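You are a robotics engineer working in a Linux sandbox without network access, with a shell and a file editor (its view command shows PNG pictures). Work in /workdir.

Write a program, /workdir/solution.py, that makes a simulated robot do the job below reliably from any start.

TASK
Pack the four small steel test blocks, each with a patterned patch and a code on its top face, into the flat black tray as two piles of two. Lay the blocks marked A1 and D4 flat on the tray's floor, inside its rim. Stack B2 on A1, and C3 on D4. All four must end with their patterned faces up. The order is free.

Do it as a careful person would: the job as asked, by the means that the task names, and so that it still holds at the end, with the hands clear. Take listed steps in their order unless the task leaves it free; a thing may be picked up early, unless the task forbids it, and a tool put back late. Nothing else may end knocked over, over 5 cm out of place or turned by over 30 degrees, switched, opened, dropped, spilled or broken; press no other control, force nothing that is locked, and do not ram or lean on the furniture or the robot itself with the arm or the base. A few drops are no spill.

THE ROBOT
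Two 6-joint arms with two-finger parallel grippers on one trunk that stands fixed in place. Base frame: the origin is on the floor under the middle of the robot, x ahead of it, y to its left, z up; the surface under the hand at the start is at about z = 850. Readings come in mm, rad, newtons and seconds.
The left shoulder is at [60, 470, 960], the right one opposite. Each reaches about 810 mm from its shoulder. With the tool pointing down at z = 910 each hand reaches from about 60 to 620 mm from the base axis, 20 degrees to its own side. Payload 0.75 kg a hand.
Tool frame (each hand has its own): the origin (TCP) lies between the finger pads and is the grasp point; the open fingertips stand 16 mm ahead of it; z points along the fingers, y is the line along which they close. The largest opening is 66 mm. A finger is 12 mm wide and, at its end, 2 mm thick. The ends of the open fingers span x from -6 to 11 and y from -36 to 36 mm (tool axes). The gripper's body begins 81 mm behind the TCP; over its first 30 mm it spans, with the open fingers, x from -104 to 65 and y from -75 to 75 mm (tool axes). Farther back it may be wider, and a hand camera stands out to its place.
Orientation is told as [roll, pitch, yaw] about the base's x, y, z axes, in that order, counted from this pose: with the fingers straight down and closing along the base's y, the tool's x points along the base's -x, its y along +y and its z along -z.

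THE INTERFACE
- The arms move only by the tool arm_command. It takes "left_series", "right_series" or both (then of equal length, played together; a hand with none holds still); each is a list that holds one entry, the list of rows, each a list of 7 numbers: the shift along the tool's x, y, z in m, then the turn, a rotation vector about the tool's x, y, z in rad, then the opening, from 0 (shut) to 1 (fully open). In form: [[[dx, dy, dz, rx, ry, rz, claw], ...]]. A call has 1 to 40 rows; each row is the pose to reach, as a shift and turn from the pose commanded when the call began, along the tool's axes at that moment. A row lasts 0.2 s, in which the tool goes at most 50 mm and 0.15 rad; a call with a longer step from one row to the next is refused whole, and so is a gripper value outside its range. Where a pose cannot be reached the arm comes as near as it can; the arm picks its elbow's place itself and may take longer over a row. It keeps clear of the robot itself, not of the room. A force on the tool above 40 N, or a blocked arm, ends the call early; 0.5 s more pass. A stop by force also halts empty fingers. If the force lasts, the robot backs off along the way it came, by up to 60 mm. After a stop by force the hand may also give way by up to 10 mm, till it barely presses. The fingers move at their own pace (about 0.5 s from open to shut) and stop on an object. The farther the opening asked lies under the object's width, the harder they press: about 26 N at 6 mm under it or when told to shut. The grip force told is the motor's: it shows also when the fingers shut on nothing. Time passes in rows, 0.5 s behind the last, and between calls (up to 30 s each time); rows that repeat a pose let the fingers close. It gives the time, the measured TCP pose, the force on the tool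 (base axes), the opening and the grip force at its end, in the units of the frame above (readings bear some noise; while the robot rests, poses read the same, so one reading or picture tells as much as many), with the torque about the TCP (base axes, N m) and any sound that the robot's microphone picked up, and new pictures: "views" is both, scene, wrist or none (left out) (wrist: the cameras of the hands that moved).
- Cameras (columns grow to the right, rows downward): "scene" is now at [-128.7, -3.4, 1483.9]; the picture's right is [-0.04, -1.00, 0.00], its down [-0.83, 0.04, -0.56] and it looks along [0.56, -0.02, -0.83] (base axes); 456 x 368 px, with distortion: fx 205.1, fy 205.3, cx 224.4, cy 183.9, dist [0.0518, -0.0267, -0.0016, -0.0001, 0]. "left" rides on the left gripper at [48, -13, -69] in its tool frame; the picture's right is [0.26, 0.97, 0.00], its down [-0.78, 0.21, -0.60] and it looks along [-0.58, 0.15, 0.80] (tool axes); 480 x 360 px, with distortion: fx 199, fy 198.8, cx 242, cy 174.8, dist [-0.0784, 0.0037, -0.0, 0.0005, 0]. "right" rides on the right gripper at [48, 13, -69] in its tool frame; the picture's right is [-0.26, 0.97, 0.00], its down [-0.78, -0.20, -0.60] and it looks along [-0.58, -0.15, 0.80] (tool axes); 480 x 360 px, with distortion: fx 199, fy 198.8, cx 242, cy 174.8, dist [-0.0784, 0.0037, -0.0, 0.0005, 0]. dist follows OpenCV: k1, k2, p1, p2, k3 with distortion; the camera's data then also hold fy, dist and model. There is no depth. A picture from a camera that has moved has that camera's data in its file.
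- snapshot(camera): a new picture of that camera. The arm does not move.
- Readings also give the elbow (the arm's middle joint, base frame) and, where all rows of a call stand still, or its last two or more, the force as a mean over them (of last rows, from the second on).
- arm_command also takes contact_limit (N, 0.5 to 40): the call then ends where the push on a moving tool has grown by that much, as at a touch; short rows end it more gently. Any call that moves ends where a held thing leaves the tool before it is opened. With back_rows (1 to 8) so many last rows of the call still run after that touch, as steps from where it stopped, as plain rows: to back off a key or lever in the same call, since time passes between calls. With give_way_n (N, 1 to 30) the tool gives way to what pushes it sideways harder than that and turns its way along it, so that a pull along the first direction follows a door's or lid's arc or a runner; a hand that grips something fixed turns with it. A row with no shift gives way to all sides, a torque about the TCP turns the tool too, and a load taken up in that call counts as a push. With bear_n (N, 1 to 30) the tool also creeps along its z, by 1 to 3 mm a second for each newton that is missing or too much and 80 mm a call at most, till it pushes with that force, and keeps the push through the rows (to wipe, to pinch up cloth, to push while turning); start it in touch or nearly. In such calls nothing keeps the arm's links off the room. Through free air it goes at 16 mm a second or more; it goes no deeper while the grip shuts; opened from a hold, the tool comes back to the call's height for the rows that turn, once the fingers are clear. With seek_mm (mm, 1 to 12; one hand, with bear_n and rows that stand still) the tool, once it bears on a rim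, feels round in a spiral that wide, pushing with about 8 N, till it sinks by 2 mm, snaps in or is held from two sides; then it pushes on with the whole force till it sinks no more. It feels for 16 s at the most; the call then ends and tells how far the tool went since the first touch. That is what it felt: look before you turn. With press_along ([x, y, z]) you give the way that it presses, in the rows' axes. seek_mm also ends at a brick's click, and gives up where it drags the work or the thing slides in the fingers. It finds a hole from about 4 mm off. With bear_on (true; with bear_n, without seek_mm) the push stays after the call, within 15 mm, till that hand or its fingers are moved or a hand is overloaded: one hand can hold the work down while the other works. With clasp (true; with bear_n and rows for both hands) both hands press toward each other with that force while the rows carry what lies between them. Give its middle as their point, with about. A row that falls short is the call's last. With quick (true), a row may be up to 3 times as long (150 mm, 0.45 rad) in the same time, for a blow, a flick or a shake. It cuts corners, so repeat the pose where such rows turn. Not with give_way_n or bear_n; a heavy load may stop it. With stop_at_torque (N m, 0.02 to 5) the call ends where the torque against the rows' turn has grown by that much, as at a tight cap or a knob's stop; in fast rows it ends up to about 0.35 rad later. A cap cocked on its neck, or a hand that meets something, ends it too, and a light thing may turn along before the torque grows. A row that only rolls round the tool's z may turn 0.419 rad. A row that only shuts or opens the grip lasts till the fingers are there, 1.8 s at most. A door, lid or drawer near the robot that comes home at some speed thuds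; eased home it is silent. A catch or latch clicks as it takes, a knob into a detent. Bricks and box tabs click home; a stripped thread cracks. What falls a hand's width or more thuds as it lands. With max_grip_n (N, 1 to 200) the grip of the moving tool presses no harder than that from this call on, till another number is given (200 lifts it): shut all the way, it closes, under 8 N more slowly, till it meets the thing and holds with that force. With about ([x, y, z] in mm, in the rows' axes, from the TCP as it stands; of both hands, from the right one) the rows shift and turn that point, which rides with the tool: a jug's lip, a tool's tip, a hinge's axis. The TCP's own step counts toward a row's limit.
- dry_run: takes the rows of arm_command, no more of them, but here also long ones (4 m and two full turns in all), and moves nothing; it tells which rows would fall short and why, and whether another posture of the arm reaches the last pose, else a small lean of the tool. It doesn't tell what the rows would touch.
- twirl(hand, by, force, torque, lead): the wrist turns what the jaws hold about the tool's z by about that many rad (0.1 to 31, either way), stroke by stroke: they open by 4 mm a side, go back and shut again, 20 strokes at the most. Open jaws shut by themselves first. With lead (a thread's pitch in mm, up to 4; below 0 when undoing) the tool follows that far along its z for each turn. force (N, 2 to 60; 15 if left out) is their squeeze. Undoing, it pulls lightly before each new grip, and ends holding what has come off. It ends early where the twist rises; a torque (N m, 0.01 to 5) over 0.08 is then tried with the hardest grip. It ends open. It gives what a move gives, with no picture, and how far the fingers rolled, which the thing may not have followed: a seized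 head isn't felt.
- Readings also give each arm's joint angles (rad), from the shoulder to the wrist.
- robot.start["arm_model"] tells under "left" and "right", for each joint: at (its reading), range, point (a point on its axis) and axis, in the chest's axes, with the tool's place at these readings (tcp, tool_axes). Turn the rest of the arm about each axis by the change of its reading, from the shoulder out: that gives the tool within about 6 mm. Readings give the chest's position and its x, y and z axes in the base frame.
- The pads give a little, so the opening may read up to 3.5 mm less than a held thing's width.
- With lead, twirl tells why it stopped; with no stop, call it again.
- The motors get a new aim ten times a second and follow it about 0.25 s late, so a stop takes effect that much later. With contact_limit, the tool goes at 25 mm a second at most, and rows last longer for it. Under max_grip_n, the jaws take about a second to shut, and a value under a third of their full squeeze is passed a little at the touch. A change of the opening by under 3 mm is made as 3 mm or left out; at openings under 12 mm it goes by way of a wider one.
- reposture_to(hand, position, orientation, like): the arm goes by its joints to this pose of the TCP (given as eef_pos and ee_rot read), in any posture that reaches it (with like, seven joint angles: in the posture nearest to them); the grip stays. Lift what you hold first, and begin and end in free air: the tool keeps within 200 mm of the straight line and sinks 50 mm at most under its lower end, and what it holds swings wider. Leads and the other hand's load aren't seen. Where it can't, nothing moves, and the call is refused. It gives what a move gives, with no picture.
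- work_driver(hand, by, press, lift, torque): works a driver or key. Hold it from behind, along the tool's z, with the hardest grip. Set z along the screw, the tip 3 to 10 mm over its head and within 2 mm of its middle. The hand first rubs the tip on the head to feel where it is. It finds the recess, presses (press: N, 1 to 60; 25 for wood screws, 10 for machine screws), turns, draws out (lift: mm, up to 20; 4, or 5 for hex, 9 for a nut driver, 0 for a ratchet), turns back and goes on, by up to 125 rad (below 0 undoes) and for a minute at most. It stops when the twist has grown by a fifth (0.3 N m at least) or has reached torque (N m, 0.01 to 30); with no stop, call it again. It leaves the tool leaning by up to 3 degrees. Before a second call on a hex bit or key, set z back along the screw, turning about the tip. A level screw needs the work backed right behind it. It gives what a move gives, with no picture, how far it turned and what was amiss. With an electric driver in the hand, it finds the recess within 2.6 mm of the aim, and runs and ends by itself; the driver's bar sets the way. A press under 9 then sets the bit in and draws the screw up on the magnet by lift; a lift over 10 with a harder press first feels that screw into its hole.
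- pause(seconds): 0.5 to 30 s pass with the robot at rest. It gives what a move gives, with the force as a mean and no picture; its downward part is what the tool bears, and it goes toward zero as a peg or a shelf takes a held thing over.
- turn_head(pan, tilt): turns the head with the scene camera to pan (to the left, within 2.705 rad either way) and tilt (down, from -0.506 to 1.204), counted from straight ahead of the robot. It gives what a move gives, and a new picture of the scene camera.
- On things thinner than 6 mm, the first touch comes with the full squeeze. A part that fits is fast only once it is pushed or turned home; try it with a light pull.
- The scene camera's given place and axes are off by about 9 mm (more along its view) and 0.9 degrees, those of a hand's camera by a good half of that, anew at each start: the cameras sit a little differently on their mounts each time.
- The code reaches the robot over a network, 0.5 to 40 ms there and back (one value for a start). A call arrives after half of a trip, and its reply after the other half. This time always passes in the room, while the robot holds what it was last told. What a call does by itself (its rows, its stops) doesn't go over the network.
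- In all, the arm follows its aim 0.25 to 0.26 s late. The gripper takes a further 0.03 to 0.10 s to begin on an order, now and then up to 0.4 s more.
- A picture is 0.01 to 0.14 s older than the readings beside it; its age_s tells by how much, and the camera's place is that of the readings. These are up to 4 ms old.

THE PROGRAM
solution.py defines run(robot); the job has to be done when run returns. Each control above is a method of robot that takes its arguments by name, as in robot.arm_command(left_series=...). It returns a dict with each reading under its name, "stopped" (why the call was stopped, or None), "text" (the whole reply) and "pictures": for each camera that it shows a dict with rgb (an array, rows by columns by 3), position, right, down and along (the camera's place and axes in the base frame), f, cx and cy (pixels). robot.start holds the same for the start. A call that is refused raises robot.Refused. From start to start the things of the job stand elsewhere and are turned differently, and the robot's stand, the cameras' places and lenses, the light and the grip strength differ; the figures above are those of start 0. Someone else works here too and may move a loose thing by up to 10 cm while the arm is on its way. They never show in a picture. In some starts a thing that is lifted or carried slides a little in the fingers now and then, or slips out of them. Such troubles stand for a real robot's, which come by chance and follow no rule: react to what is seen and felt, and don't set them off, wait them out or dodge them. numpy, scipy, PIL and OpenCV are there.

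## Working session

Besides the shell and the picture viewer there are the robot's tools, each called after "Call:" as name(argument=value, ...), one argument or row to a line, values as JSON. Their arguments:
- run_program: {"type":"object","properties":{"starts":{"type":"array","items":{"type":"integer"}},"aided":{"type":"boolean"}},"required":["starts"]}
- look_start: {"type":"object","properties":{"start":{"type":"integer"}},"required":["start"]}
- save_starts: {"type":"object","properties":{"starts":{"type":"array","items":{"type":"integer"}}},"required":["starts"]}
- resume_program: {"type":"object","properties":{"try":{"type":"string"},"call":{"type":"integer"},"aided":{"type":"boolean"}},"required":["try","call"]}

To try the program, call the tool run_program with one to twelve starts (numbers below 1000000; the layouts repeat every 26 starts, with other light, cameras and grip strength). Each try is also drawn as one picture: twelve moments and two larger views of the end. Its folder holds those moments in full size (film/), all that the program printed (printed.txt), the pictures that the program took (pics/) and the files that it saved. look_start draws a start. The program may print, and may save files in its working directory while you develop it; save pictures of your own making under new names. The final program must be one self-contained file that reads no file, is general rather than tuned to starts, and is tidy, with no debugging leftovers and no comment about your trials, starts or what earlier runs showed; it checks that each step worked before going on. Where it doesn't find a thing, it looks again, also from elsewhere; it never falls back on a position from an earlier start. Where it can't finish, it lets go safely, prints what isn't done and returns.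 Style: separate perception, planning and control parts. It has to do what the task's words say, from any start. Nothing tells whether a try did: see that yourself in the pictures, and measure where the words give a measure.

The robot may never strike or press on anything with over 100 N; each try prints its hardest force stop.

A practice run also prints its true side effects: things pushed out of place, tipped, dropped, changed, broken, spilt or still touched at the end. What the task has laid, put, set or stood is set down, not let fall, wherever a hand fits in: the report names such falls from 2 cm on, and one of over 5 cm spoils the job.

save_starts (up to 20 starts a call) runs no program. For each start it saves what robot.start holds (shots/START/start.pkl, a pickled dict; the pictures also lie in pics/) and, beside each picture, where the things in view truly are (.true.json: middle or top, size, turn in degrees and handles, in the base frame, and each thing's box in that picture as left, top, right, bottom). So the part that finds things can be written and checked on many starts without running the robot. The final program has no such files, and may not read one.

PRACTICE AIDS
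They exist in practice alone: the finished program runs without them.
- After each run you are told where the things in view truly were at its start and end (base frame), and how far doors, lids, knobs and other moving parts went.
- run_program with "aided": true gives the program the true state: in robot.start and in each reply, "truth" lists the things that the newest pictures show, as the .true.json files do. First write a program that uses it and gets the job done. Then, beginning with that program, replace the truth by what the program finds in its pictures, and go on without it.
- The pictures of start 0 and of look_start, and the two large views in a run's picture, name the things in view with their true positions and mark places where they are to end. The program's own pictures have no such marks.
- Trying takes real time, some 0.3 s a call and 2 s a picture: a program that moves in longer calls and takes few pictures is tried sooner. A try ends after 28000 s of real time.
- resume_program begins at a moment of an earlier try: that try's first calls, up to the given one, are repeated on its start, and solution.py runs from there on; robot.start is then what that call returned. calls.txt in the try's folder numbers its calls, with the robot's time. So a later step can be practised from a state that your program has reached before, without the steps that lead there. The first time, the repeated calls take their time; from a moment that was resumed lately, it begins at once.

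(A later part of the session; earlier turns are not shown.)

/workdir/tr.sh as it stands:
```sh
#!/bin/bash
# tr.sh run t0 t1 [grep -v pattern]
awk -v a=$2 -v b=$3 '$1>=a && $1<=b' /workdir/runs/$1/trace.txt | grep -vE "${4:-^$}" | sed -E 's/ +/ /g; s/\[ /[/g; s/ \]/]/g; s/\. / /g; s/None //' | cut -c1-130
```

```bash
cd /workdir && cat src/00_head.py src/20_planning.py
```

```text
"""Packs four coded steel blocks into a tray: A1 and D4 on its floor, B2 on A1 and C3 on D4.

Lengths are in mm and angles in rad. After the geometry come three parts: perception (pictures to
poses), planning (poses to grips and places) and control (moves, checks and the job itself).
"""
from dataclasses import dataclass, field, replace
from itertools import permutations, product

import cv2
import numpy as np
from scipy import fft
from scipy.spatial.transform import Rotation

BASES = ("A1", "D4")
STACKED_ON = {"B2": "A1", "C3": "D4"}
CODES = (*BASES, *STACKED_ON)

TABLE_Z = 850.0
# A block's frame lies in the middle of its top face, with x toward the code.
BLOCK_HALF = np.array([35.0, 20.0])
THICKNESS = {"A1": 14.0, "B2": 16.0, "C3": 15.0, "D4": 17.0, None: 15.5}
PATCH_RISE = 1.5
PATCH_MIDDLE = -6.1
# The tray's frame lies on the table under its middle, with x along it.
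TRAY_HALF = np.array([90.0, 50.0])
TRAY_INSIDE = np.array([85.0, 45.0])
TRAY_HEIGHT = 14.0
TRAY_FLOOR = 3.0
# The end of a finger, in the tool frame.
TIP_X = (-1.9, 8.6)
TIP_Z = 16.4
FULL_OPENING = 66.0


# ---------------------------------------------------------------------------------- geometry

UP = np.array([0.0, 0.0, 1.0])
FINGERS_DOWN = np.diag([-1.0, 1.0, -1.0])


def unit(v):
    return v / np.linalg.norm(v, axis=-1, keepdims=True)


def turn(vector):
    """The rotation matrix of a rotation vector."""
    return cv2.Rodrigues(np.asarray(vector, float))[0]


def turn_vector(matrix):
    return Rotation.from_matrix(matrix).as_rotvec()


def turn_between(a, b):
    """The smallest rotation that takes the unit vector a to b."""
    axis = np.cross(a, b)
    size = np.linalg.norm(axis)
    return turn(axis / max(size, 1e-9) * np.arctan2(size, a @ b))


def wrap(angle, period=2 * np.pi):
    return (angle + period / 2) % period - period / 2


def heading(vector):
    return np.arctan2(vector[1], vector[0])


def apart(a, b):
    """The level distance between two points."""
    return float(np.hypot(a[0] - b[0], a[1] - b[1]))


@dataclass
class Pose:
    """A frame: the columns of R are its axes, p is its origin."""
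    R: np.ndarray
    p: np.ndarray

    @staticmethod
    def flat(x=0.0, y=0.0, z=0.0, yaw=0.0):
        return Pose(turn(UP * yaw), np.array([x, y, z], float))

    def __matmul__(self, other):
        return Pose(self.R @ other.R, self.R @ other.p + self.p)

    def __call__(self, points):
        return np.asarray(points, float) @ self.R.T + self.p

    def inv(self):
        return Pose(self.R.T, -self.R.T @ self.p)

    def shifted(self, shift):
        return Pose(self.R, self.p + shift)

    def nudged(self, step):
        """Shifted by step[:3] and turned about its origin by step[3:], both along the parent's axes."""
        return Pose(turn(step[3:]) @ self.R, self.p + step[:3])

    def step_to(self, other):
        return np.r_[other.p - self.p, turn_vector(other.R @ self.R.T)]

    def levelled(self):
        return Pose.flat(*self.p, self.yaw)

    @property
    def yaw(self):
        return heading(self.R[:, 0])

    @property
    def tilt(self):
        return np.arccos(np.clip(abs(self.R[2, 2]), 0, 1))


def facing_like(model, pose):
    """The pose, or the pose turned half round: whichever is nearer to the model."""
    return pose if pose.R[:, 0] @ model.R[:, 0] > 0 else pose @ Pose.flat(yaw=np.pi)


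def laid_flat(pose):
    return Pose.flat(*pose.p[:2], TABLE_Z, pose.yaw)


def face_height(code):
    """From a block's underside to the face that bears its code."""
    return THICKNESS[code] - PATCH_RISE


def block_corners(code):
    return np.array(list(product((-35.0, 35.0), (-20.0, 20.0), (-face_height(code), 0.0))))



# ---------------------------------------------------------------------------------- planning

SHOULDERS = {"left": np.array([60.0, 470.0, 960.0]), "right": np.array([60.0, -470.0, 960.0])}
UPPER_ARM, FOREARM, HAND_LENGTH = 305.8, 300.0, 200.0
TOOL_IN_WRIST = turn([0, np.pi / 2, 0])
# The wrist's share of the tool's error in pitch and in roll.
WRIST_SHARE = np.array([0.5, 1.0])
# From shoulder to wrist. In a straighter arm the joints' friction reads as a force near the stop limit.
LONGEST_SPAN = 576.0
LONGEST_SLIDING_SPAN = 586.0
# How far out the weight of the arm and a block may act for the shoulder to raise them.
LONGEST_LEVER = 572.0

GRIP_LEANS = np.radians(np.arange(0, 46, 5))
DRAG_LEANS = np.radians(np.arange(20, 56, 5))
DRAG_SKEWS = np.radians([0, 10, -10, 20, -20])
DRAG_OFFSETS = (0.0, 12.0, 22.0)
PILE_TOP = TABLE_Z + 35.0
SAFE_HEIGHT = TABLE_Z + 85.0
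TIP_CLEARANCE = 4.0
OPENINGS = (FULL_OPENING, 56.0, 50.0)
CARRY_CLEARANCE = 17.0
LOWEST_CARRY = 32.0
DETOUR_COST = 1.0
FAILURE_COST = 0.6
MOST_FAILURES = 4
HOOK_OPENING = 22.0
# Where a block can lie in the tray, with a cost: across it by choice, else along it.
SLOTS = [(Pose.flat(end * x, 0, TRAY_FLOOR, yaw + half), cost) for end, half in product((1, -1), (0, np.pi))
         for x, yaw, cost in ((40.0, np.pi / 2, 0.0), (42.0, 0.0, 2.0))]
# The parts of the table that are searched, that a block may slide on, and that it may be carried over by choice.
WORK_AREA = np.array([[230.0, -570.0], [840.0, 350.0]])
SEARCH_SPOTS = [np.array([x, y, TABLE_Z]) for x, y in product((350, 480, 600, 700), (-360, -130, 100, 300))]
SLIDE_AREA = np.array([[300.0, -480.0], [760.0, 280.0]])
CARRY_AREA = np.array([[280.0, -500.0], [570.0, 280.0]])
NEAR_EDGE_X = 255.0
ROUND_THE_TRAY = np.array([(x, y, 0.0) for x, y in product((-140, -40, 40, 140), (-100, 100))])
REGRIP_SPOTS = list(product(range(315, 500, 35), range(-420, 260, 35)))


def tool_axes(yaw, lean=0.0):
    """Fingers down, then leaning away from the camera."""
    return turn(UP * yaw) @ turn([0, -lean, 0]) @ FINGERS_DOWN


def forearm_axes(azimuth, dip):
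    return turn(UP * azimuth) @ turn([0, dip, 0])


class Arm:
    """An arm's kinematics. A `reading` is a pose as the motors tell it, a `tool` one as it truly is."""

    def __init__(self, side):
        self.side = side
        self.shoulder = SHOULDERS[side]
        self.tilt_error = np.eye(3)
        self.height_error = 0.0
        self.longest_lever = LONGEST_LEVER

    def bearing(self, point):
        return heading(point - self.shoulder)

    def tilt_at(self, point):
        facing = turn(UP * self.bearing(point))
        return facing @ self.tilt_error @ facing.T

    def rise(self, reading):
        """How much higher the tool is than read. The share of the tilt that arises in the wrist lifts a leaning hand."""
        lean = reading.R[:, 2] @ turn(UP * self.bearing(reading.p))[:, :2]
        return self.height_error + HAND_LENGTH * self.tilt_error[2, :2] @ (lean * WRIST_SHARE)

    def as_true(self, reading):
        return Pose(self.tilt_at(reading.p) @ reading.R, reading.p + UP * self.rise(reading))

    def as_read(self, tool):
        reading = Pose(self.tilt_at(tool.p).T @ tool.R, tool.p)
        return reading.shifted(-UP * self.rise(reading))

    def wrist(self, reading):
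        return reading.p - HAND_LENGTH * reading.R[:, 2] - self.shoulder

    def span(self, reading):
        return np.linalg.norm(self.wrist(reading))

    def lever(self, tool):
        return apart(tool.p - HAND_LENGTH * 2 / 3 * tool.R[:, 2], self.shoulder)

    def joints(self, reading):
        """Azimuth, dip of the upper arm, bend of the elbow and roll, pitch and spin of the wrist."""
        wrist = self.wrist(reading)
        span = np.clip(np.linalg.norm(wrist), 50.0, UPPER_ARM + FOREARM - 1)
        bend = np.arccos((span ** 2 - UPPER_ARM ** 2 - FOREARM ** 2) / (2 * UPPER_ARM * FOREARM))
        dip = (-np.arctan2(wrist[2], np.hypot(*wrist[:2]))
               - np.arctan2(FOREARM * np.sin(bend), UPPER_ARM + FOREARM * np.cos(bend)))
        m = forearm_axes(heading(wrist), dip + bend).T @ reading.R @ TOOL_IN_WRIST.T
        return np.array([heading(wrist), dip, bend, np.arctan2(m[1, 0], -m[2, 0]),
                         np.arccos(np.clip(m[0, 0], -1, 1)), np.arctan2(m[0, 1], m[0, 2])])

    def reading_at(self, joints):
        azimuth, dip, bend, roll, pitch, spin = joints
        forearm = forearm_axes(azimuth, dip + bend)
        axes = forearm @ turn([roll, 0, 0]) @ turn([0, pitch, 0]) @ turn([spin, 0, 0]) @ TOOL_IN_WRIST
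        wrist = self.shoulder + UPPER_ARM * forearm_axes(azimuth, dip)[:, 0] + FOREARM * forearm[:, 0]
        return Pose(axes, wrist + HAND_LENGTH * axes[:, 2])

    def effort(self, tool, slack=0.0, longest=LONGEST_SPAN):
        """Small for a pose that the arm takes with ease, infinite for one beyond its limits."""
        reading = self.as_read(tool)
        span = self.span(reading)
        if not 190 < span < longest + slack:
            return np.inf
        azimuth, _, _, roll, pitch, spin = self.joints(reading)
        loads = np.abs([max(0, span - 480) / 100, azimuth / 1.7, roll / 1.3, (pitch - 1.2) / 0.92, spin / 2.8])
        return 0.3 * (loads ** 2).sum() if loads[1:].max() < 1 + slack / 150 else np.inf

    def backed(self, tool, distance):
        """The tool drawn back along its fingers and still pointing at the same place, leaning as the arm needs it."""
        axis = unit(np.cross(tool.p - self.shoulder, UP))
        for lean in sorted(np.arange(-0.6, 1.0, 0.01), key=abs):
            axes = turn(axis * lean) @ tool.R
            pose = Pose(axes, tool.p - distance * axes[:, 2])
            if self.span(self.as_read(pose)) < LONGEST_SPAN and self.joints(self.as_read(pose))[4] > 0.35:
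                break
        return pose

    def hover(self, tool, distance):
        """Before a pose on the table; the more the tool leans, the higher, so that its camera looks down enough."""
        return self.backed(tool.shifted(UP * 80 * max(0.0, tool.tilt - 0.4)), distance)

    def vantage(self, spot, distance):
        """A pose from which the hand's camera shows a spot: from that distance, or as near as is safe."""
        for back in distance + np.arange(0, 200, 10):
            pose = self.backed(Pose(tool_axes(self.bearing(spot)), spot), back)
            if pose.p[2] > SAFE_HEIGHT - 5 and self.span(self.as_read(pose)) < LONGEST_SPAN:
                break
        return pose

    def parking(self):
        return Pose(FINGERS_DOWN, self.shoulder + [240, 0, 100])

    def path(self, start, end, step=30.0, via=()):
        """Readings on a way of straight legs, bent in where it leaves the reach.

        The wrist turns the way that its joint allows, and is done with that at the last of the points `via`.
        """
        def split(reading):
            lean, joints = turn_between(-UP, reading.R[:, 2]), self.joints(reading)
            near = joints[0] - joints[5]
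            yaw = near + wrap(heading(lean.T @ -reading.R[:, 0]) - near)
            return np.r_[reading.p, yaw, turn(-UP * yaw) @ turn_vector(lean)]

        def joined(parts):
            reading = Pose(turn(UP * parts[3]) @ turn(parts[4:]) @ FINGERS_DOWN, parts[:3])
            return reading.shifted(-max(0, self.span(reading) - longest) * unit(self.wrist(reading) * [1, 1, 0]))

        longest = max(LONGEST_SPAN, self.span(start), self.span(end))
        a, b = split(start), split(end)
        marks = np.cumsum([apart(*leg) + 1e-6 for leg in zip([a, *via], via)])
        stations = [a, *(np.r_[point[:2], (a + (b - a) * mark / marks[-1])[2:]] for point, mark in zip(via, marks)), b]
        readings = []
        for a, b in zip(stations, stations[1:]):
            count = int(max(np.linalg.norm(b[:3] - a[:3]) / step, np.linalg.norm(b[3:] - a[3:]) / 0.11)) + 1
            readings += [joined(a + (b - a) * k / count) for k in range(1, count + 1)]
        return readings


@dataclass
class Box:
    """An upright box that stands in the way."""
    pose: Pose
    half: np.ndarray
    top: float

    @staticmethod
    def of_block(code, pose):
        return Box(pose.levelled(), BLOCK_HALF, pose(block_corners(code))[:, 2].max() + PATCH_RISE)

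    @staticmethod
    def of_tray(pose):
        return Box(pose, TRAY_HALF, TABLE_Z + TRAY_HEIGHT)

    def gaps(self, points):
        """How far these points lie beside the box."""
        beyond = np.abs((np.atleast_2d(points) - self.pose.p) @ self.pose.R[:, :2]) - self.half
        return np.linalg.norm(np.maximum(beyond, 0), axis=1)


def tray_walls(pose):
    middle, half = (TRAY_HALF + TRAY_INSIDE) / 2, (TRAY_HALF - TRAY_INSIDE) / 2
    return [Box(pose @ Pose.flat(*(end * middle * across)), np.where(across, half, TRAY_HALF), TABLE_Z + TRAY_HEIGHT)
            for end, across in product((1, -1), np.eye(2))]


FOOTPRINT = np.array(list(product(np.linspace(-35, 35, 8), np.linspace(-20, 20, 5), [0.0])))


def hand_points(opening):
    """Points on the fingers, on the body and on the camera, in the tool frame."""
    points = [(x, y, -81) for x in (-104, -50, 0, 65) for y in np.linspace(-75, 75, 7)]
    points += [(x, y, -62) for x in (40, 56) for y in (-22, 0, 22)]
    for back, side in product((0, 4, 8, 13, 20, 28, 38), (1, -1)):
        xs = np.linspace(TIP_X[0] - 0.35 * back, TIP_X[1] + 0.2 * back, 3)
        points += [(x, side * (opening / 2 + y), TIP_Z - back) for x in xs for y in (0, 2 + 0.43 * back)]
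    return np.array(points, float)


HAND_POINTS = {opening: hand_points(opening) for opening in (*OPENINGS, HOOK_OPENING)}


def has_room(tool, opening, boxes, room):
    points = tool(HAND_POINTS[opening])
    return points[:, 2].min() > TABLE_Z - 1 and all(
        (box.gaps(points)[points[:, 2] < box.top + 1] > room).all() for box in boxes)


def widest_opening(tool, boxes):
    """How far the fingers can be open at this pose with room to spare; 0 if they do not fit in."""
    return next((opening for opening, room in zip(OPENINGS, (7.0, 4.0, 2.0)) if has_room(tool, opening, boxes, room)), 0.0)


def carry_heights(points, boxes):
    """The heights of a block's underside along a way: low, and rising in time over what lies near it."""
    needs = [box.top + CARRY_CLEARANCE - 0.6 * np.maximum(box.gaps(points) - 55, 0) for box in boxes]
    return np.maximum(np.max(needs, axis=0), TABLE_Z + LOWEST_CARRY)


def hazard(poses, boxes):
    """How badly a block would land if it were lost at these poses: the higher the thing under it, the worse."""
    points = np.vstack([pose(FOOTPRINT) for pose in poses])
    near_edge = sum(pose.p[0] < NEAR_EDGE_X for pose in poses)
    return 10 * near_edge + sum(((box.top - TABLE_Z) / TRAY_HEIGHT) ** 3
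                                * (box.gaps(points).reshape(len(poses), -1).min(1) < 8).sum() for box in boxes)


def within(area, point):
    return (area[0] < point[:2]).all() and (point[:2] < area[1]).all()


def on_table(code, x, y, yaw):
    return Pose.flat(x, y, TABLE_Z + face_height(code), yaw)


@dataclass
class Scene:
    """The arms, and what is known of the table. A lead is a spot worth a look, with the distance to look from."""
    arms: list
    tray: Pose = None
    tray_found: bool = False
    blocks: dict = field(default_factory=dict)
    packed: set = field(default_factory=set)
< truncated lines 384-479 >
....min() > gap for other, gap in others)

    def lies_packed(self, code, pose):
        """Whether a block at this pose lies flat within the rim: on the floor, or squarely on its lower block."""
        most_shift, most_turn = (13.0, 0.3) if code in BASES else (8.0, 0.15)
        inside = (np.abs((self.tray.inv() @ pose)(FOOTPRINT)[:, :2]) < TRAY_INSIDE + (1 if code in BASES else 9)).all()
        goals = [goal for goal, _ in self.goals(code) if abs(goal.p[2] - pose.p[2]) < 5.5]
        at_goal = any(apart(goal.p, pose.p) < most_shift and abs(wrap(goal.yaw - pose.yaw)) < most_turn for goal in goals)
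        return bool(goals) and inside and pose.tilt < 0.09 and (at_goal or code in BASES and self.leaves_room(code, pose))


@dataclass
class Grip:
    """An arm and the pose of a block in its tool frame. A grip that does not lift drags the block over the table."""
    arm: Arm
    held: Pose
    cost: float
    lifts: bool = True

    def tool(self, block):
        return block @ self.held.inv()

    def effort(self, block, slack=0.0):
        """For the block at this pose and, if it is to be lifted, at the height at which it is carried."""
        if not self.lifts:
            return self.arm.effort(self.tool(block), slack, LONGEST_SLIDING_SPAN)
        tool = self.tool(block.shifted(UP * max(20.0, TABLE_Z + LOWEST_CARRY + 22 - block.p[2])))
        return self.arm.effort(tool, slack) if self.arm.lever(tool) < self.arm.longest_lever + slack else np.inf


def grips(scene, code, lifts=True):
    """All grips across a block's width, with the tips just above its underside; one that lifts takes its middle."""
    ways = product(GRIP_LEANS, [0.0], [0.0]) if lifts else product(DRAG_LEANS, DRAG_SKEWS, DRAG_OFFSETS)
    for arm, yaw, (lean, skew, offset) in product(scene.arms, (0, np.pi), ways):
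        axes = tool_axes(yaw, lean)
        pad, tip = axes @ [np.mean(TIP_X), 0, TIP_Z - 5], axes @ [TIP_X[1], 0, TIP_Z]
        centred = Pose(axes, np.array([-pad[0], 0, TIP_CLEARANCE - face_height(code) - tip[2]]))
        tool = Pose.flat(x=-offset * np.cos(yaw), yaw=skew) @ centred
        yield Grip(arm, tool.inv(), 1.5 * lean ** 2 + 0.3 * lean + 1.5 * abs(skew) + offset / 30, lifts)


def grips_at(scene, code, pose, choices, piled=False, slack=0.0):
    """Those of these grips that can take a block at this pose, with their whole cost."""
    boxes = scene.boxes([code], piled)
    costs = ((grip, grip.cost + grip.effort(pose, slack)) for grip in choices)
    costs = ((grip, cost + scene.failure_cost(grip.arm, grip.tool(pose))) for grip, cost in costs if cost < np.inf)
    return [replace(grip, cost=cost) for grip, cost in costs
            if cost < np.inf and widest_opening(grip.tool(pose), boxes) >= (OPENINGS[-1] if grip.lifts else FULL_OPENING)]


def cost_after_slide(scene, code, pose, choices, partial):
    """That of the easiest grip that surely lifts a block here, even beside a full tray; or of a further slide."""
    further = [min(apart(pose.p, arm.shoulder) for arm in scene.arms) / 100 - 3.0] if partial else []
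    return min([grip.cost for grip in grips_at(scene, code, pose, choices, True, -12.0)] + further, default=np.inf)


@dataclass
class Move:
    """One grip on a block and one place: its goal or, if not final, a spot for a new grip."""
    code: str
    grip: Grip
    place: Pose
    final: bool
    cost: float


def cheapest(plans):
    return min((plan for plan in plans if plan and plan.cost < np.inf), key=lambda plan: plan.cost, default=None)


def final_move(scene, code, grip):
    boxes = scene.boxes([code, STACKED_ON.get(code)])
    costs = ((goal, grip.cost + cost + grip.effort(goal)) for goal, cost in scene.free_goals(code))
    moves = (Move(code, grip, goal, True, cost + scene.failure_cost(grip.arm, grip.tool(goal))) for goal, cost in costs)
    return cheapest(move for move in moves if move.cost < np.inf and widest_opening(grip.tool(move.place), boxes))


def plan_move(scene, code, origin, choices, aside=False):
    """The best move of a block with one of these grips: to its goal, or to where another grip gets it there.

    A block that is only to be put aside goes to a free spot, whether or not its goal can be reached from there.
    """
    best = cheapest(final_move(scene, code, grip) for grip in choices if not aside)
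    least = min((grip.cost for grip in choices), default=np.inf)
    if not choices or (best and best.cost < least + DETOUR_COST):
        return best
    onward = [move for move in (final_move(scene, code, grip) for grip in grips(scene, code)) if move]
    for (x, y), yaw in product(REGRIP_SPOTS, np.radians(range(0, 360, 30))):
        place = on_table(code, x, y, yaw)
        cost = DETOUR_COST + (apart(origin.p, place.p) + apart(place.p, scene.tray.p)) / 1500
        if (best and least + cost > best.cost) or not scene.is_free(code, place, 32):
            continue
        cost += min([move.cost + move.grip.effort(place, -12) for move in onward] + [5.0 if aside else np.inf])
        if least + cost < (best.cost if best else np.inf):
            first = cheapest(grips_at(scene, code, place, choices, True, -12.0))
            best = cheapest([best, first and Move(code, first, place, False, first.cost + cost)])
    return best


def viewing_shifts(scene, code, grip, place):
    """Where to hold a block, from its goal, so that it hides neither the tray's wall nor what it is to lie on."""
    tool = grip.tool(place)
    camera_side = tool.R[:, 1] * (1 if grip.arm.side == "right" else -1)
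    ahead, sides = (10, (8, -30, 35)) if code in BASES else (-13, (-57, 60))
    shifts = [unit(tool.R[:, 0] * [1, 1, 0]) * (ahead + 20 * tool.tilt) + side * camera_side for side in sides]
    boxes = scene.boxes([STACKED_ON.get(code)])
    costs = [grip.effort(place.shifted(shift), 6) + np.linalg.norm(shift) / 40 + hazard([place.shifted(shift)], boxes)
             for shift in shifts]
    return [shifts[k] for k in np.argsort(costs) if costs[k] < np.inf]


def plan_route(scene, code, grip, start, place):
    """Tool poses from above the reading `start` to above a place: low, and rather round things than over them."""
    def way(via):
        readings = [start] + arm.path(start, arm.as_read(grip.tool(place)), 26.0, via)
        blocks = [arm.as_true(reading) @ grip.held for reading in readings]
        heights = carry_heights(np.array([block.p for block in blocks]), boxes) + face_height(code)
        return [Pose.flat(*block.p[:2], height, block.yaw) for block, height in zip(blocks, heights)]

    def cost(blocks):
        return sum(apart(a.p, b.p) for a, b in zip(blocks, blocks[1:])) / 25 + hazard(blocks, boxes)

    def strain(blocks):
        return max(max(arm.span(arm.as_read(tool)) - LONGEST_SPAN, arm.lever(tool) - arm.longest_lever, 0)
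                   + 100 * (arm.effort(tool, 20) == np.inf) for tool in map(grip.tool, blocks))

    arm, boxes = grip.arm, scene.boxes()
    corners = [corner for corner in scene.tray(ROUND_THE_TRAY) if within(CARRY_AREA, corner)]
    straight, *others = [way(via) for count in range(3) for via in permutations(corners, count)]
    allowed = strain(straight) + 6
    best = next(blocks for blocks in sorted([straight] + others, key=cost) if strain(blocks) < allowed)
    return [grip.tool(block) for block in best]


def search_order(near):
    """The spots of the search, those of one hand after those of the other, beginning near the given ones."""
    start = near[0] if near else np.array([480.0, -130.0, TABLE_Z])
    return sorted(SEARCH_SPOTS, key=lambda spot: (spot[1] * start[1] < 0, apart(spot, start)))


def drag_way(start, end):
    """The poses of a block that slides straight from one pose to another, turning evenly."""
    step = start.step_to(end)
    count = int(max(np.linalg.norm(step[:3]) / 15, abs(step[5]) / 0.2)) + 1
    return [start.nudged(step * k / count) for k in range(1, count + 1)]


def slides_freely(scene, code, origin, poses):
    """Whether a block passes these poses without coming close to anything, or closer than it is."""
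    boxes = [box for box in scene.boxes([code]) if box.top > origin.p[2] - face_height(code) + 3]
    area = np.minimum(SLIDE_AREA[0], origin.p[:2] - 1), np.maximum(SLIDE_AREA[1], origin.p[:2] + 1)
    return all(within(area, pose.p) for pose in poses) and all(
        min(box.gaps(pose(FOOTPRINT)).min() for pose in poses) > min(14.0, box.gaps(origin(FOOTPRINT)).min()) - 0.5
        for box in boxes)


def plan_drag(scene, code, partial):
    """The easiest drag of a block. It goes no farther out, as other things stand there."""
    origin, lifting = scene.blocks[code], list(grips(scene, code))
    choices = sorted(grips_at(scene, code, origin, grips(scene, code, False)), key=lambda grip: grip.cost)
    if not choices or not scene.lies_on_table(code, origin):
        return None
    ends = []
    for way, length, twist in product(np.radians(range(90, 271, 15)), range(30, 181, 30), np.radians(range(-45, 46, 15))):
        place = Pose.flat(*(origin.p + length * turn(UP * way)[:, 0]), origin.yaw + twist)
        if scene.is_free(code, place, 16) and slides_freely(scene, code, origin, drag_way(origin, place)):
            ends.append((cost_after_slide(scene, code, place, lifting, partial) + length / 400 + abs(twist) / 5, place))
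    boxes, best = scene.boxes([code]), None
    for (cost, place), grip in product(sorted(ends, key=lambda end: end[0]), choices):
        if cost + grip.cost < (best.cost if best else np.inf) and all(
                grip.effort(pose) < np.inf and has_room(grip.tool(pose), FULL_OPENING, boxes, 6.0)
                for pose in reversed(drag_way(origin, place))):
            best = Move(code, grip, place, False, cost + grip.cost)
    return best


@dataclass
class Hook:
    """Fingertips draw a block over the table, against the heading `way`.

    They reach down behind it or, if it lies too far for that, press `on_top` of it behind the edge of its patch.
    """
    code: str
    arm: Arm
    way: float
    on_top: bool
    length: float = 0.0
    cost: float = 0.0

    @property
    def ahead(self):
        return turn(UP * self.way)[:, 0]

    def outset(self, block):
        """Where the tips come down."""
        ahead, across = (vector @ block.R[:, :2] for vector in (self.ahead, np.cross(UP, self.ahead)))
        if self.on_top:
            return block([PATCH_MIDDLE - 11 * np.sign(ahead[0]), 17 * np.sign(ahead[1]), 0])
        starts = np.outer((1, -1), across) * (HOOK_OPENING / 2 + 2)
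        beyond = ((BLOCK_HALF - np.sign(ahead) * starts) / (np.abs(ahead) + 1e-6)).min(1).max() + 9.0
        return block.p + self.ahead * beyond + UP * (TIP_CLEARANCE - face_height(self.code))

    def tool(self, block, drawn=40.0):
        """The tips that far along their way; the hand is as upright as an easy reach allows."""
        tip = self.outset(block) - drawn * self.ahead
        for lean in np.radians(np.arange(10, 61.5 if self.on_top else 56, 1.5)):
            axes = tool_axes(self.way, lean)
            tool = Pose(axes, tip - axes @ [TIP_X[1], 0, TIP_Z])
            reading = self.arm.as_read(tool)
            if self.arm.span(reading) < (LONGEST_SPAN - 14 if self.arm.joints(reading)[4] > 0.38 else LONGEST_SLIDING_SPAN):
                break
        return tool

    def effort(self, block, slack=0.0, drawn=0.0):
        if self.on_top and abs(np.sin(self.way - block.yaw)) < 0.6:
            return np.inf
        return self.arm.effort(self.tool(block, drawn), slack, LONGEST_SLIDING_SPAN)

    def outcomes(self, block, length):
        """The block may keep its heading, or turn the side that the tips meet square to their way."""
        off = wrap(self.way - block.yaw, np.pi)
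        twist = off if abs(off) < np.arctan2(*BLOCK_HALF[::-1]) else off - np.sign(off) * np.pi / 2
        return [Pose.flat(*(block.p - length * self.ahead), block.yaw + share * np.clip(twist, -length / 120, length / 120))
                for share in (0, 1)]


def plan_hook(scene, code, partial):
    """The easiest way to draw a block in with the fingertips."""
    pose, lifting, hooks = scene.blocks[code], list(grips(scene, code)), []
    boxes = scene.boxes([code])
    for arm, swerve, on_top in product(scene.arms, np.radians(range(-180, 180, 15)), {False, partial}):
        hook = Hook(code, arm, arm.bearing(pose.p) + swerve, on_top)
        cost = (0.5 + 2 * on_top + hook.effort(pose) + hook.tool(pose).tilt + abs(swerve) / 4
                + scene.failure_cost(arm, hook.tool(pose)))
        for length in range(0, 46 if on_top else 181, 15):
            tool, ends = hook.tool(pose, length), hook.outcomes(pose, length)
            if (cost + hook.effort(pose, drawn=length) == np.inf or not has_room(tool, HOOK_OPENING, boxes, 4.0)
                    or not slides_freely(scene, code, pose, ends)):
                break
            if length > 0:
                after = np.mean([cost_after_slide(scene, code, end, lifting, partial) for end in ends])
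                hooks.append(replace(hook, length=length, cost=cost + length / 400 + after))
    return cheapest(hooks)


def plan_slide(scene, code, partial=False):
    """The easiest slide after which a block can be lifted; if `partial`, one that brings it nearer will do."""
    return cheapest([plan_drag(scene, code, partial), plan_hook(scene, code, partial)])


def urgency(scene, move):
    """High for a move that is best made while the other pile is still low."""
    shifts = viewing_shifts(scene, move.code, move.grip, move.place)
    over_other_pile = not shifts or apart(move.place.p + shifts[0], scene.tray.p) < apart(move.place.p, scene.tray.p)
    return not move.final, over_other_pile, -move.cost


def plan_step(scene):
    """Blocks that a full tray would put out of reach come first, then the lower blocks, then the upper ones."""
    def move(code, aside):
        pose = scene.blocks[code]
        return plan_move(scene, code, pose, grips_at(scene, code, pose, grips(scene, code)), aside)

    def fetch(code):
        far = all(grip.effort(scene.blocks[code]) == np.inf for grip in grips(scene, code))
        return move(code, code not in due) or plan_slide(scene, code) or far and plan_slide(scene, code, partial=True)

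    def best_move():
        moves = [found for code in due if (found := move(code, False))]
        return cheapest(moves) if due[0] in BASES else max(moves, key=lambda found: urgency(scene, found), default=None)

    undone = scene.undone()
    due = [code for code in undone if code in BASES] or undone
    stray = [code for code in undone if scene.in_tray(scene.blocks[code])]
    hard = [code for code in undone if code not in stray
            and not grips_at(scene, code, scene.blocks[code], grips(scene, code), piled=True)]
    return (cheapest(map(fetch, hard)) or best_move() or cheapest(move(code, True) for code in stray)
            or cheapest(plan_slide(scene, code, partial=True) for code in due if code in hard))
```

Call:
run_program(
  starts=[60,61,62,63,64,65,66,67,68,69,70,73],
  aided=true,
)

```text
start 60: the program ran to its end; ended at 274 s after 132 calls; force stops 0; side effects: none; picture: runs/031_start60/film.png
truly, at the start (base frame, mm): clad test coupon middle [401.0, 56.0, 857.0], turned 93.0 degrees; nozzle tray top [350.0, -178.0, 853.0], turned 73.0 degrees; clad test coupon middle [403.0, -400.0, 858.0], turned 131.0 degrees; clad test coupon middle [609.0, -145.0, 858.0], turned 163.0 degrees; clad test coupon middle [560.0, -420.0, 857.0], turned -88.0 degrees; nozzle tray middle [350.0, -178.0, 857.0], turned 75.0 degrees; black strap clamp middle [656.0, 60.0, 871.0], turned -86.0 degrees
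truly, at the end (base frame, mm): clad test coupon middle [364.0, -146.0, 861.0], turned 3.0 degrees; nozzle tray top [350.0, -181.0, 853.0], turned 73.0 degrees; clad test coupon middle [338.0, -221.0, 862.0], turned 166.0 degrees; clad test coupon middle [364.0, -147.0, 876.0], turned -176.0 degrees; clad test coupon middle [340.0, -220.0, 878.0], turned 166.0 degrees; safety goggles middle [560.0, 470.0, 887.0], turned -80.0 degrees; nozzle tray middle [350.0, -181.0, 857.0], turned 75.0 degrees; wire brush middle [670.0, 400.0, 870.0], turned -87.0 degrees
145s A1 was not borne at the expected height
149s a block slipped from the right hand
175s a block slipped from the right hand
267s Done: B2 lies on A1 and C3 on D4, in the tray.

start 61: the program ran to its end; ended at 338 s after 171 calls; force stops 0; side effects: none; picture: runs/031_start61/film.png
truly, at the start (base frame, mm): clad test coupon middle [303.0, 43.0, 857.0], turned -146.0 degrees; nozzle tray top [397.0, -97.0, 853.0], turned 15.0 degrees; clad test coupon middle [318.0, -240.0, 858.0], turned -84.0 degrees; clad test coupon middle [525.0, 40.0, 858.0], turned -70.0 degrees; clad test coupon middle [694.0, -225.0, 857.0], turned 177.0 degrees; nozzle tray middle [397.0, -97.0, 857.0], turned 17.0 degrees; black strap clamp middle [656.0, 110.0, 871.0], turned -86.0 degrees
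truly, at the end (base frame, mm): clad test coupon middle [434.0, -86.0, 861.0], turned -74.0 degrees; nozzle tray top [396.0, -97.0, 853.0], turned 15.0 degrees; clad test coupon middle [356.0, -104.0, 862.0], turned -73.0 degrees; clad test coupon middle [436.0, -88.0, 876.0], turned -73.0 degrees; clad test coupon middle [358.0, -106.0, 878.0], turned -72.0 degrees; safety goggles middle [560.0, 520.0, 887.0], turned -80.0 degrees; wire brush middle [670.0, 450.0, 870.0], turned -87.0 degrees; nozzle tray middle [396.0, -97.0, 857.0], turned 17.0 degrees
172s a block slipped from the left hand
283s a block slipped from the right hand
330s Done: B2 lies on A1 and C3 on D4, in the tray.

start 62: the program ran to its end; ended at 256 s after 135 calls; force stops 0; side effects: none; picture: runs/031_start62/film.png
truly, at the start (base frame, mm): clad test coupon middle [367.0, 102.0, 857.0], turned 47.0 degrees; nozzle tray top [318.0, -115.0, 853.0], turned 53.0 degrees; clad test coupon middle [361.0, -413.0, 858.0], turned -75.0 degrees; clad test coupon middle [559.0, -45.0, 858.0], turned 65.0 degrees; clad test coupon middle [614.0, -207.0, 857.0], turned 41.0 degrees; nozzle tray middle [318.0, -115.0, 857.0], turned 55.0 degrees; black strap clamp middle [656.0, 60.0, 871.0], turned -86.0 degrees
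truly, at the end (base frame, mm): clad test coupon middle [342.0, -84.0, 861.0], turned 144.0 degrees; nozzle tray top [318.0, -115.0, 853.0], turned 53.0 degrees; clad test coupon middle [296.0, -148.0, 862.0], turned -35.0 degrees; clad test coupon middle [342.0, -83.0, 876.0], turned 145.0 degrees; clad test coupon middle [296.0, -147.0, 878.0], turned 144.0 degrees; safety goggles middle [560.0, 470.0, 887.0], turned -80.0 degrees; nozzle tray middle [318.0, -115.0, 857.0], turned 55.0 degrees; wire brush middle [670.0, 400.0, 870.0], turned -87.0 degrees
90s the goal of A1 is not free or beyond reach
247s Done: B2 lies on A1 and C3 on D4, in the tray.

start 63: the program ran to its end; ended at 314 s after 155 calls; force stops 0; side effects: none; picture: runs/031_start63/film.png
truly, at the start (base frame, mm): clad test coupon middle [390.0, 56.0, 857.0], turned 9.0 degrees; nozzle tray top [381.0, -153.0, 853.0], turned -155.0 degrees; clad test coupon middle [451.0, -368.0, 858.0], turned -46.0 degrees; clad test coupon middle [529.0, 85.0, 858.0], turned 93.0 degrees; clad test coupon middle [592.0, -188.0, 857.0], turned 102.0 degrees; nozzle tray middle [381.0, -153.0, 857.0], turned -153.0 degrees; black strap clamp middle [656.0, 110.0, 871.0], turned -86.0 degrees
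truly, at the end (base frame, mm): clad test coupon middle [417.0, -135.0, 861.0], turned 117.0 degrees; nozzle tray top [381.0, -153.0, 853.0], turned -155.0 degrees; clad test coupon middle [343.0, -170.0, 862.0], turned 117.0 degrees; clad test coupon middle [416.0, -136.0, 876.0], turned 116.0 degrees; clad test coupon middle [345.0, -170.0, 878.0], turned 117.0 degrees; safety goggles middle [560.0, 520.0, 887.0], turned -80.0 degrees; nozzle tray middle [381.0, -153.0, 857.0], turned -153.0 degrees; wire brush middle [670.0, 450.0, 870.0], turned -87.0 degrees
306s Done: B2 lies on A1 and C3 on D4, in the tray.

start 64: the program ran to its end; ended at 250 s after 128 calls; force stops 0; side effects: none; picture: runs/031_start64/film.png
truly, at the start (base frame, mm): clad test coupon middle [406.0, 63.0, 857.0], turned 67.0 degrees; nozzle tray top [410.0, -118.0, 853.0], turned 39.0 degrees; clad test coupon middle [320.0, -318.0, 858.0], turned 75.0 degrees; clad test coupon middle [583.0, -88.0, 858.0], turned 118.0 degrees; clad test coupon middle [590.0, -286.0, 857.0], turned -162.0 degrees; safety goggles middle [560.0, 520.0, 887.0], turned -80.0 degrees; nozzle tray middle [410.0, -118.0, 857.0], turned 41.0 degrees; wire brush middle [670.0, 450.0, 870.0], turned -87.0 degrees; gauge plunger middle [776.0, 510.0, 960.0], slid to 35.1 (shut 0.0, open 40.0); thickness gauge middle [800.0, 510.0, 960.0], turned -90.0 degrees
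truly, at the end (base frame, mm): clad test coupon middle [441.0, -90.0, 861.0], turned 132.0 degrees; nozzle tray top [410.0, -118.0, 853.0], turned 39.0 degrees; clad test coupon middle [381.0, -145.0, 862.0], turned 131.0 degrees; clad test coupon middle [442.0, -94.0, 876.0], turned -48.0 degrees; clad test coupon middle [386.0, -147.0, 878.0], turned -49.0 degrees; safety goggles middle [560.0, 520.0, 887.0], turned -80.0 degrees; wire brush middle [670.0, 450.0, 870.0], turned -87.0 degrees; nozzle tray middle [410.0, -118.0, 857.0], turned 41.0 degrees
truly, parts that move: gauge plunger slides from 0 (shut) to 40 (open) mm: 35.1 at the start, 35.1 to 35.1 on the way, 35.1 at the end
189s C3 is not where it was seen
243s Done: B2 lies on A1 and C3 on D4, in the tray.

start 65: the program ran to its end; ended at 308 s after 147 calls; force stops 0; side effects: none; picture: runs/031_start65/film.png
truly, at the start (base frame, mm): clad test coupon middle [357.0, 78.0, 857.0], turned 146.0 degrees; nozzle tray top [334.0, -117.0, 853.0], turned 63.0 degrees; clad test coupon middle [315.0, -314.0, 858.0], turned 174.0 degrees; clad test coupon middle [563.0, -30.0, 858.0], turned -170.0 degrees; clad test coupon middle [663.0, -163.0, 857.0], turned 32.0 degrees; nozzle tray middle [334.0, -117.0, 857.0], turned 65.0 degrees; black strap clamp middle [656.0, 110.0, 871.0], turned -86.0 degrees
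truly, at the end (base frame, mm): clad test coupon middle [352.0, -82.0, 861.0], turned 154.0 degrees; nozzle tray top [334.0, -117.0, 853.0], turned 63.0 degrees; clad test coupon middle [318.0, -154.0, 862.0], turned 154.0 degrees; clad test coupon middle [353.0, -84.0, 876.0], turned 154.0 degrees; clad test coupon middle [318.0, -152.0, 878.0], turned -25.0 degrees; safety goggles middle [560.0, 520.0, 887.0], turned -80.0 degrees; nozzle tray middle [334.0, -117.0, 857.0], turned 65.0 degrees; wire brush middle [670.0, 450.0, 870.0], turned -87.0 degrees
301s Done: B2 lies on A1 and C3 on D4, in the tray.

start 66: the program ran to its end; ended at 361 s after 198 calls; force stops 0; side effects: none; picture: runs/031_start66/film.png
truly, at the start (base frame, mm): clad test coupon middle [390.0, 189.0, 857.0], turned 58.0 degrees; nozzle tray top [390.0, -96.0, 853.0], turned -32.0 degrees; clad test coupon middle [368.0, -297.0, 858.0], turned 36.0 degrees; clad test coupon middle [499.0, 63.0, 858.0], turned -41.0 degrees; clad test coupon middle [616.0, -264.0, 857.0], turned 27.0 degrees; nozzle tray middle [390.0, -96.0, 857.0], turned -30.0 degrees; black strap clamp middle [656.0, 160.0, 871.0], turned -86.0 degrees; dusting brush middle [728.0, 68.0, 858.0], turned 0.0 degrees
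truly, at the end (base frame, mm): clad test coupon middle [424.0, -117.0, 861.0], turned 60.0 degrees; nozzle tray top [390.0, -96.0, 853.0], turned -32.0 degrees; clad test coupon middle [355.0, -75.0, 862.0], turned 60.0 degrees; clad test coupon middle [425.0, -113.0, 876.0], turned -120.0 degrees; clad test coupon middle [353.0, -78.0, 878.0], turned 61.0 degrees; safety goggles middle [560.0, 570.0, 887.0], turned -80.0 degrees; wire brush middle [670.0, 500.0, 870.0], turned -87.0 degrees; nozzle tray middle [390.0, -96.0, 857.0], turned -30.0 degrees
140s a block slipped from the right hand
354s Done: B2 lies on A1 and C3 on D4, in the tray.

start 67: the program ran to its end; ended at 279 s after 144 calls; force stops 0; side effects: none; picture: runs/031_start67/film.png
truly, at the start (base frame, mm): clad test coupon middle [468.0, 143.0, 857.0], turned 4.0 degrees; nozzle tray top [461.0, -149.0, 853.0], turned 54.0 degrees; clad test coupon middle [447.0, -330.0, 858.0], turned -31.0 degrees; clad test coupon middle [618.0, -161.0, 858.0], turned -26.0 degrees; clad test coupon middle [575.0, -414.0, 857.0], turned -65.0 degrees; nozzle tray middle [461.0, -149.0, 857.0], turned 56.0 degrees
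truly, at the end (base frame, mm): clad test coupon middle [484.0, -119.0, 861.0], turned 146.0 degrees; nozzle tray top [460.0, -151.0, 853.0], turned 54.0 degrees; clad test coupon middle [438.0, -186.0, 862.0], turned -34.0 degrees; clad test coupon middle [486.0, -120.0, 876.0], turned -34.0 degrees; clad test coupon middle [438.0, -185.0, 878.0], turned -33.0 degrees; safety goggles middle [610.0, 470.0, 887.0], turned -80.0 degrees; nozzle tray middle [460.0, -151.0, 857.0], turned 56.0 degrees
truly, parts that move: gauge lifting lever turns from 0 (shut) to 60 (open) degrees: 60 at the start, 60 to 60 on the way, 60 at the end
271s Done: B2 lies on A1 and C3 on D4, in the tray.

start 68: the program ran to its end; ended at 229 s after 122 calls; force stops 0; side effects: none; picture: runs/031_start68/film.png
truly, at the start (base frame, mm): clad test coupon middle [287.0, 74.0, 857.0], turned -77.0 degrees; nozzle tray top [380.0, -112.0, 853.0], turned 41.0 degrees; clad test coupon middle [473.0, -410.0, 858.0], turned 170.0 degrees; clad test coupon middle [597.0, -111.0, 858.0], turned 37.0 degrees; clad test coupon middle [573.0, -311.0, 857.0], turned 132.0 degrees; nozzle tray middle [380.0, -112.0, 857.0], turned 43.0 degrees; black strap clamp middle [656.0, 110.0, 871.0], turned -86.0 degrees; dusting brush middle [728.0, 18.0, 858.0], turned 0.0 degrees
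truly, at the end (base frame, mm): clad test coupon middle [408.0, -83.0, 861.0], turned -46.0 degrees; nozzle tray top [379.0, -113.0, 853.0], turned 41.0 degrees; clad test coupon middle [350.0, -140.0, 862.0], turned -47.0 degrees; clad test coupon middle [410.0, -86.0, 876.0], turned 134.0 degrees; clad test coupon middle [352.0, -141.0, 878.0], turned -47.0 degrees; safety goggles middle [560.0, 520.0, 887.0], turned -80.0 degrees; nozzle tray middle [379.0, -113.0, 857.0], turned 43.0 degrees; wire brush middle [670.0, 450.0, 870.0], turned -87.0 degrees
221s Done: B2 lies on A1 and C3 on D4, in the tray.

start 69: the program ran to its end; ended at 269 s after 144 calls; force stops 0; side effects: none; picture: runs/031_start69/film.png
truly, at the start (base frame, mm): clad test coupon middle [427.0, 96.0, 857.0], turned -150.0 degrees; nozzle tray top [448.0, -79.0, 853.0], turned 131.0 degrees; clad test coupon middle [427.0, -242.0, 858.0], turned -142.0 degrees; clad test coupon middle [612.0, -52.0, 858.0], turned -15.0 degrees; clad test coupon middle [571.0, -316.0, 857.0], turned -4.0 degrees; nozzle tray middle [448.0, -79.0, 857.0], turned 133.0 degrees; black strap clamp middle [656.0, 110.0, 871.0], turned -86.0 degrees; dusting brush middle [728.0, 18.0, 858.0], turned 0.0 degrees; 22 mm spanner middle [735.0, 198.0, 856.0], turned 0.0 degrees
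truly, at the end (base frame, mm): clad test coupon middle [424.0, -49.0, 861.0], turned 43.0 degrees; nozzle tray top [448.0, -79.0, 853.0], turned 131.0 degrees; clad test coupon middle [479.0, -104.0, 862.0], turned -137.0 degrees; clad test coupon middle [425.0, -51.0, 876.0], turned 43.0 degrees; clad test coupon middle [479.0, -101.0, 878.0], turned 44.0 degrees; safety goggles middle [560.0, 520.0, 887.0], turned -80.0 degrees; wire brush middle [670.0, 450.0, 870.0], turned -87.0 degrees
260s Done: B2 lies on A1 and C3 on D4, in the tray.

start 70: the program ran to its end; ended at 253 s after 116 calls; force stops 0; side effects: none; picture: runs/031_start70/film.png
truly, at the start (base frame, mm): clad test coupon middle [383.0, 142.0, 857.0], turned 140.0 degrees; nozzle tray top [413.0, 10.0, 853.0], turned 7.0 degrees; clad test coupon middle [328.0, -135.0, 858.0], turned 132.0 degrees; clad test coupon middle [490.0, 150.0, 858.0], turned 171.0 degrees; clad test coupon middle [593.0, -37.0, 857.0], turned -80.0 degrees; nozzle tray middle [413.0, 10.0, 857.0], turned 9.0 degrees; black strap clamp middle [656.0, 160.0, 871.0], turned -86.0 degrees
truly, at the end (base frame, mm): clad test coupon middle [375.0, 2.0, 861.0], turned 99.0 degrees; nozzle tray top [413.0, 10.0, 853.0], turned 7.0 degrees; clad test coupon middle [456.0, 13.0, 862.0], turned 99.0 degrees; clad test coupon middle [377.0, 1.0, 876.0], turned 98.0 degrees; clad test coupon middle [458.0, 9.0, 878.0], turned 99.0 degrees; safety goggles middle [560.0, 570.0, 887.0], turned -80.0 degrees; wire brush middle [670.0, 500.0, 870.0], turned -87.0 degrees
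243s Done: B2 lies on A1 and C3 on D4, in the tray.

start 73: the program ran to its end; ended at 358 s after 183 calls; force stops 0; side effects: none; picture: runs/031_start73/film.png
truly, at the start (base frame, mm): clad test coupon middle [391.0, 143.0, 857.0], turned -124.0 degrees; nozzle tray top [403.0, -220.0, 853.0], turned 166.0 degrees; clad test coupon middle [427.0, -412.0, 858.0], turned 118.0 degrees; clad test coupon middle [472.0, 35.0, 858.0], turned -96.0 degrees; clad test coupon middle [660.0, -175.0, 857.0], turned 46.0 degrees; nozzle tray middle [403.0, -220.0, 857.0], turned 168.0 degrees; black strap clamp middle [656.0, 60.0, 871.0], turned -86.0 degrees
truly, at the end (base frame, mm): clad test coupon middle [365.0, -209.0, 861.0], turned -101.0 degrees; nozzle tray top [403.0, -220.0, 853.0], turned 166.0 degrees; clad test coupon middle [441.0, -228.0, 862.0], turned -102.0 degrees; clad test coupon middle [364.0, -215.0, 876.0], turned -101.0 degrees; clad test coupon middle [440.0, -223.0, 878.0], turned 79.0 degrees; safety goggles middle [560.0, 470.0, 887.0], turned -80.0 degrees; nozzle tray middle [403.0, -220.0, 857.0], turned 168.0 degrees; wire brush middle [670.0, 400.0, 870.0], turned -87.0 degrees
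truly, parts that move: gauge lifting lever turns from 0 (shut) to 60 (open) degrees: 60 at the start, 60 to 60 on the way, 60 at the end
54s C3 is not where it was seen
143s a block slipped from the left hand
352s Done: B2 lies on A1 and C3 on D4, in the tray.
```

View /workdir/runs/031_start60/film.png

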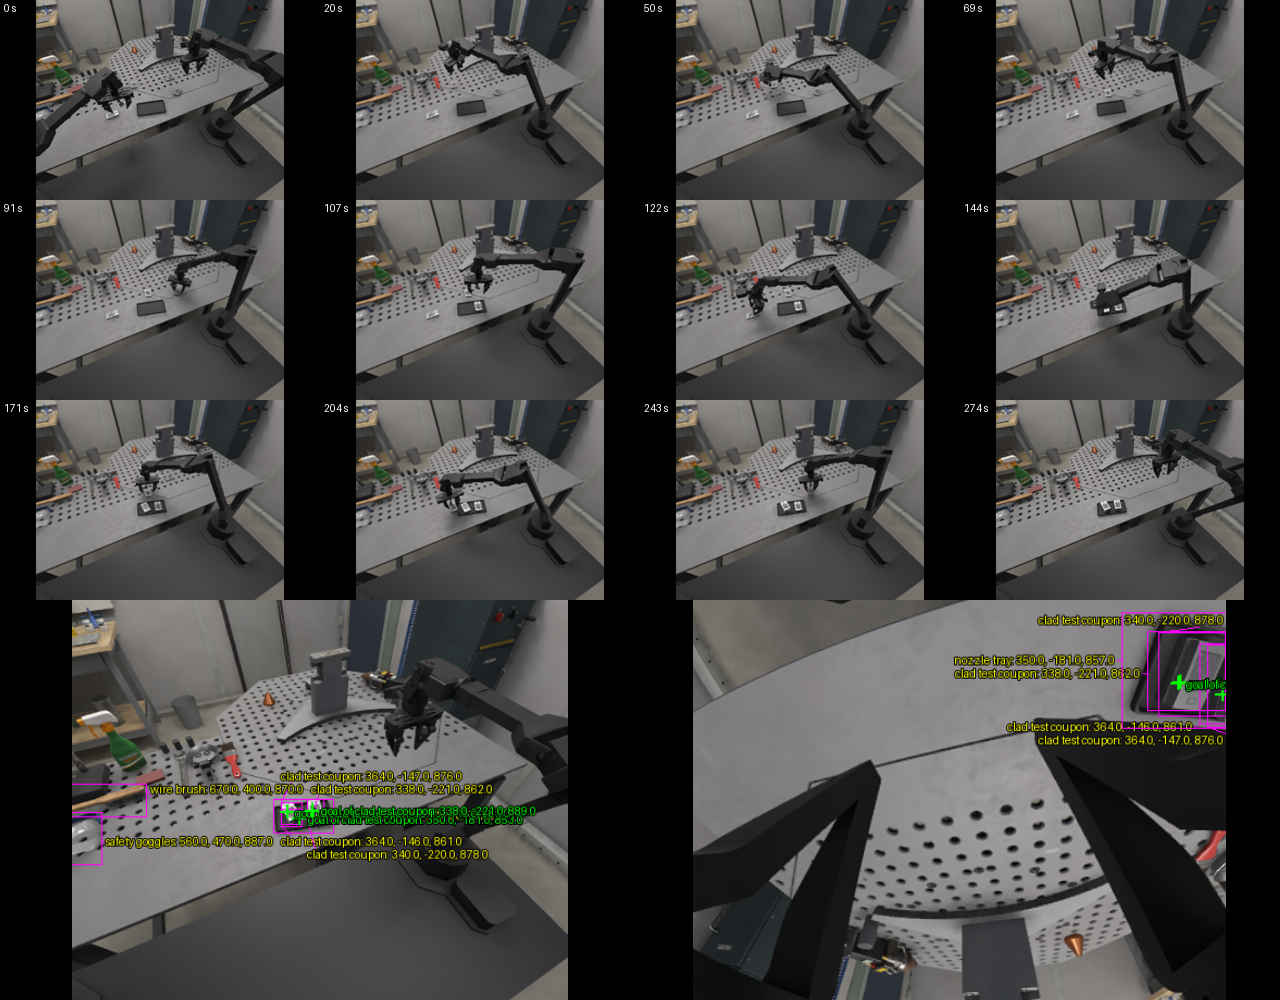

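```bash
cd /workdir && ./tr.sh runs/031_start60 100 200 "level|crept|move" | cut -c1-220 | head -90
```

```text
awk: fatal: cannot open file `/workdir/runs/runs/031_start60/trace.txt' for reading: No such file or directory
```

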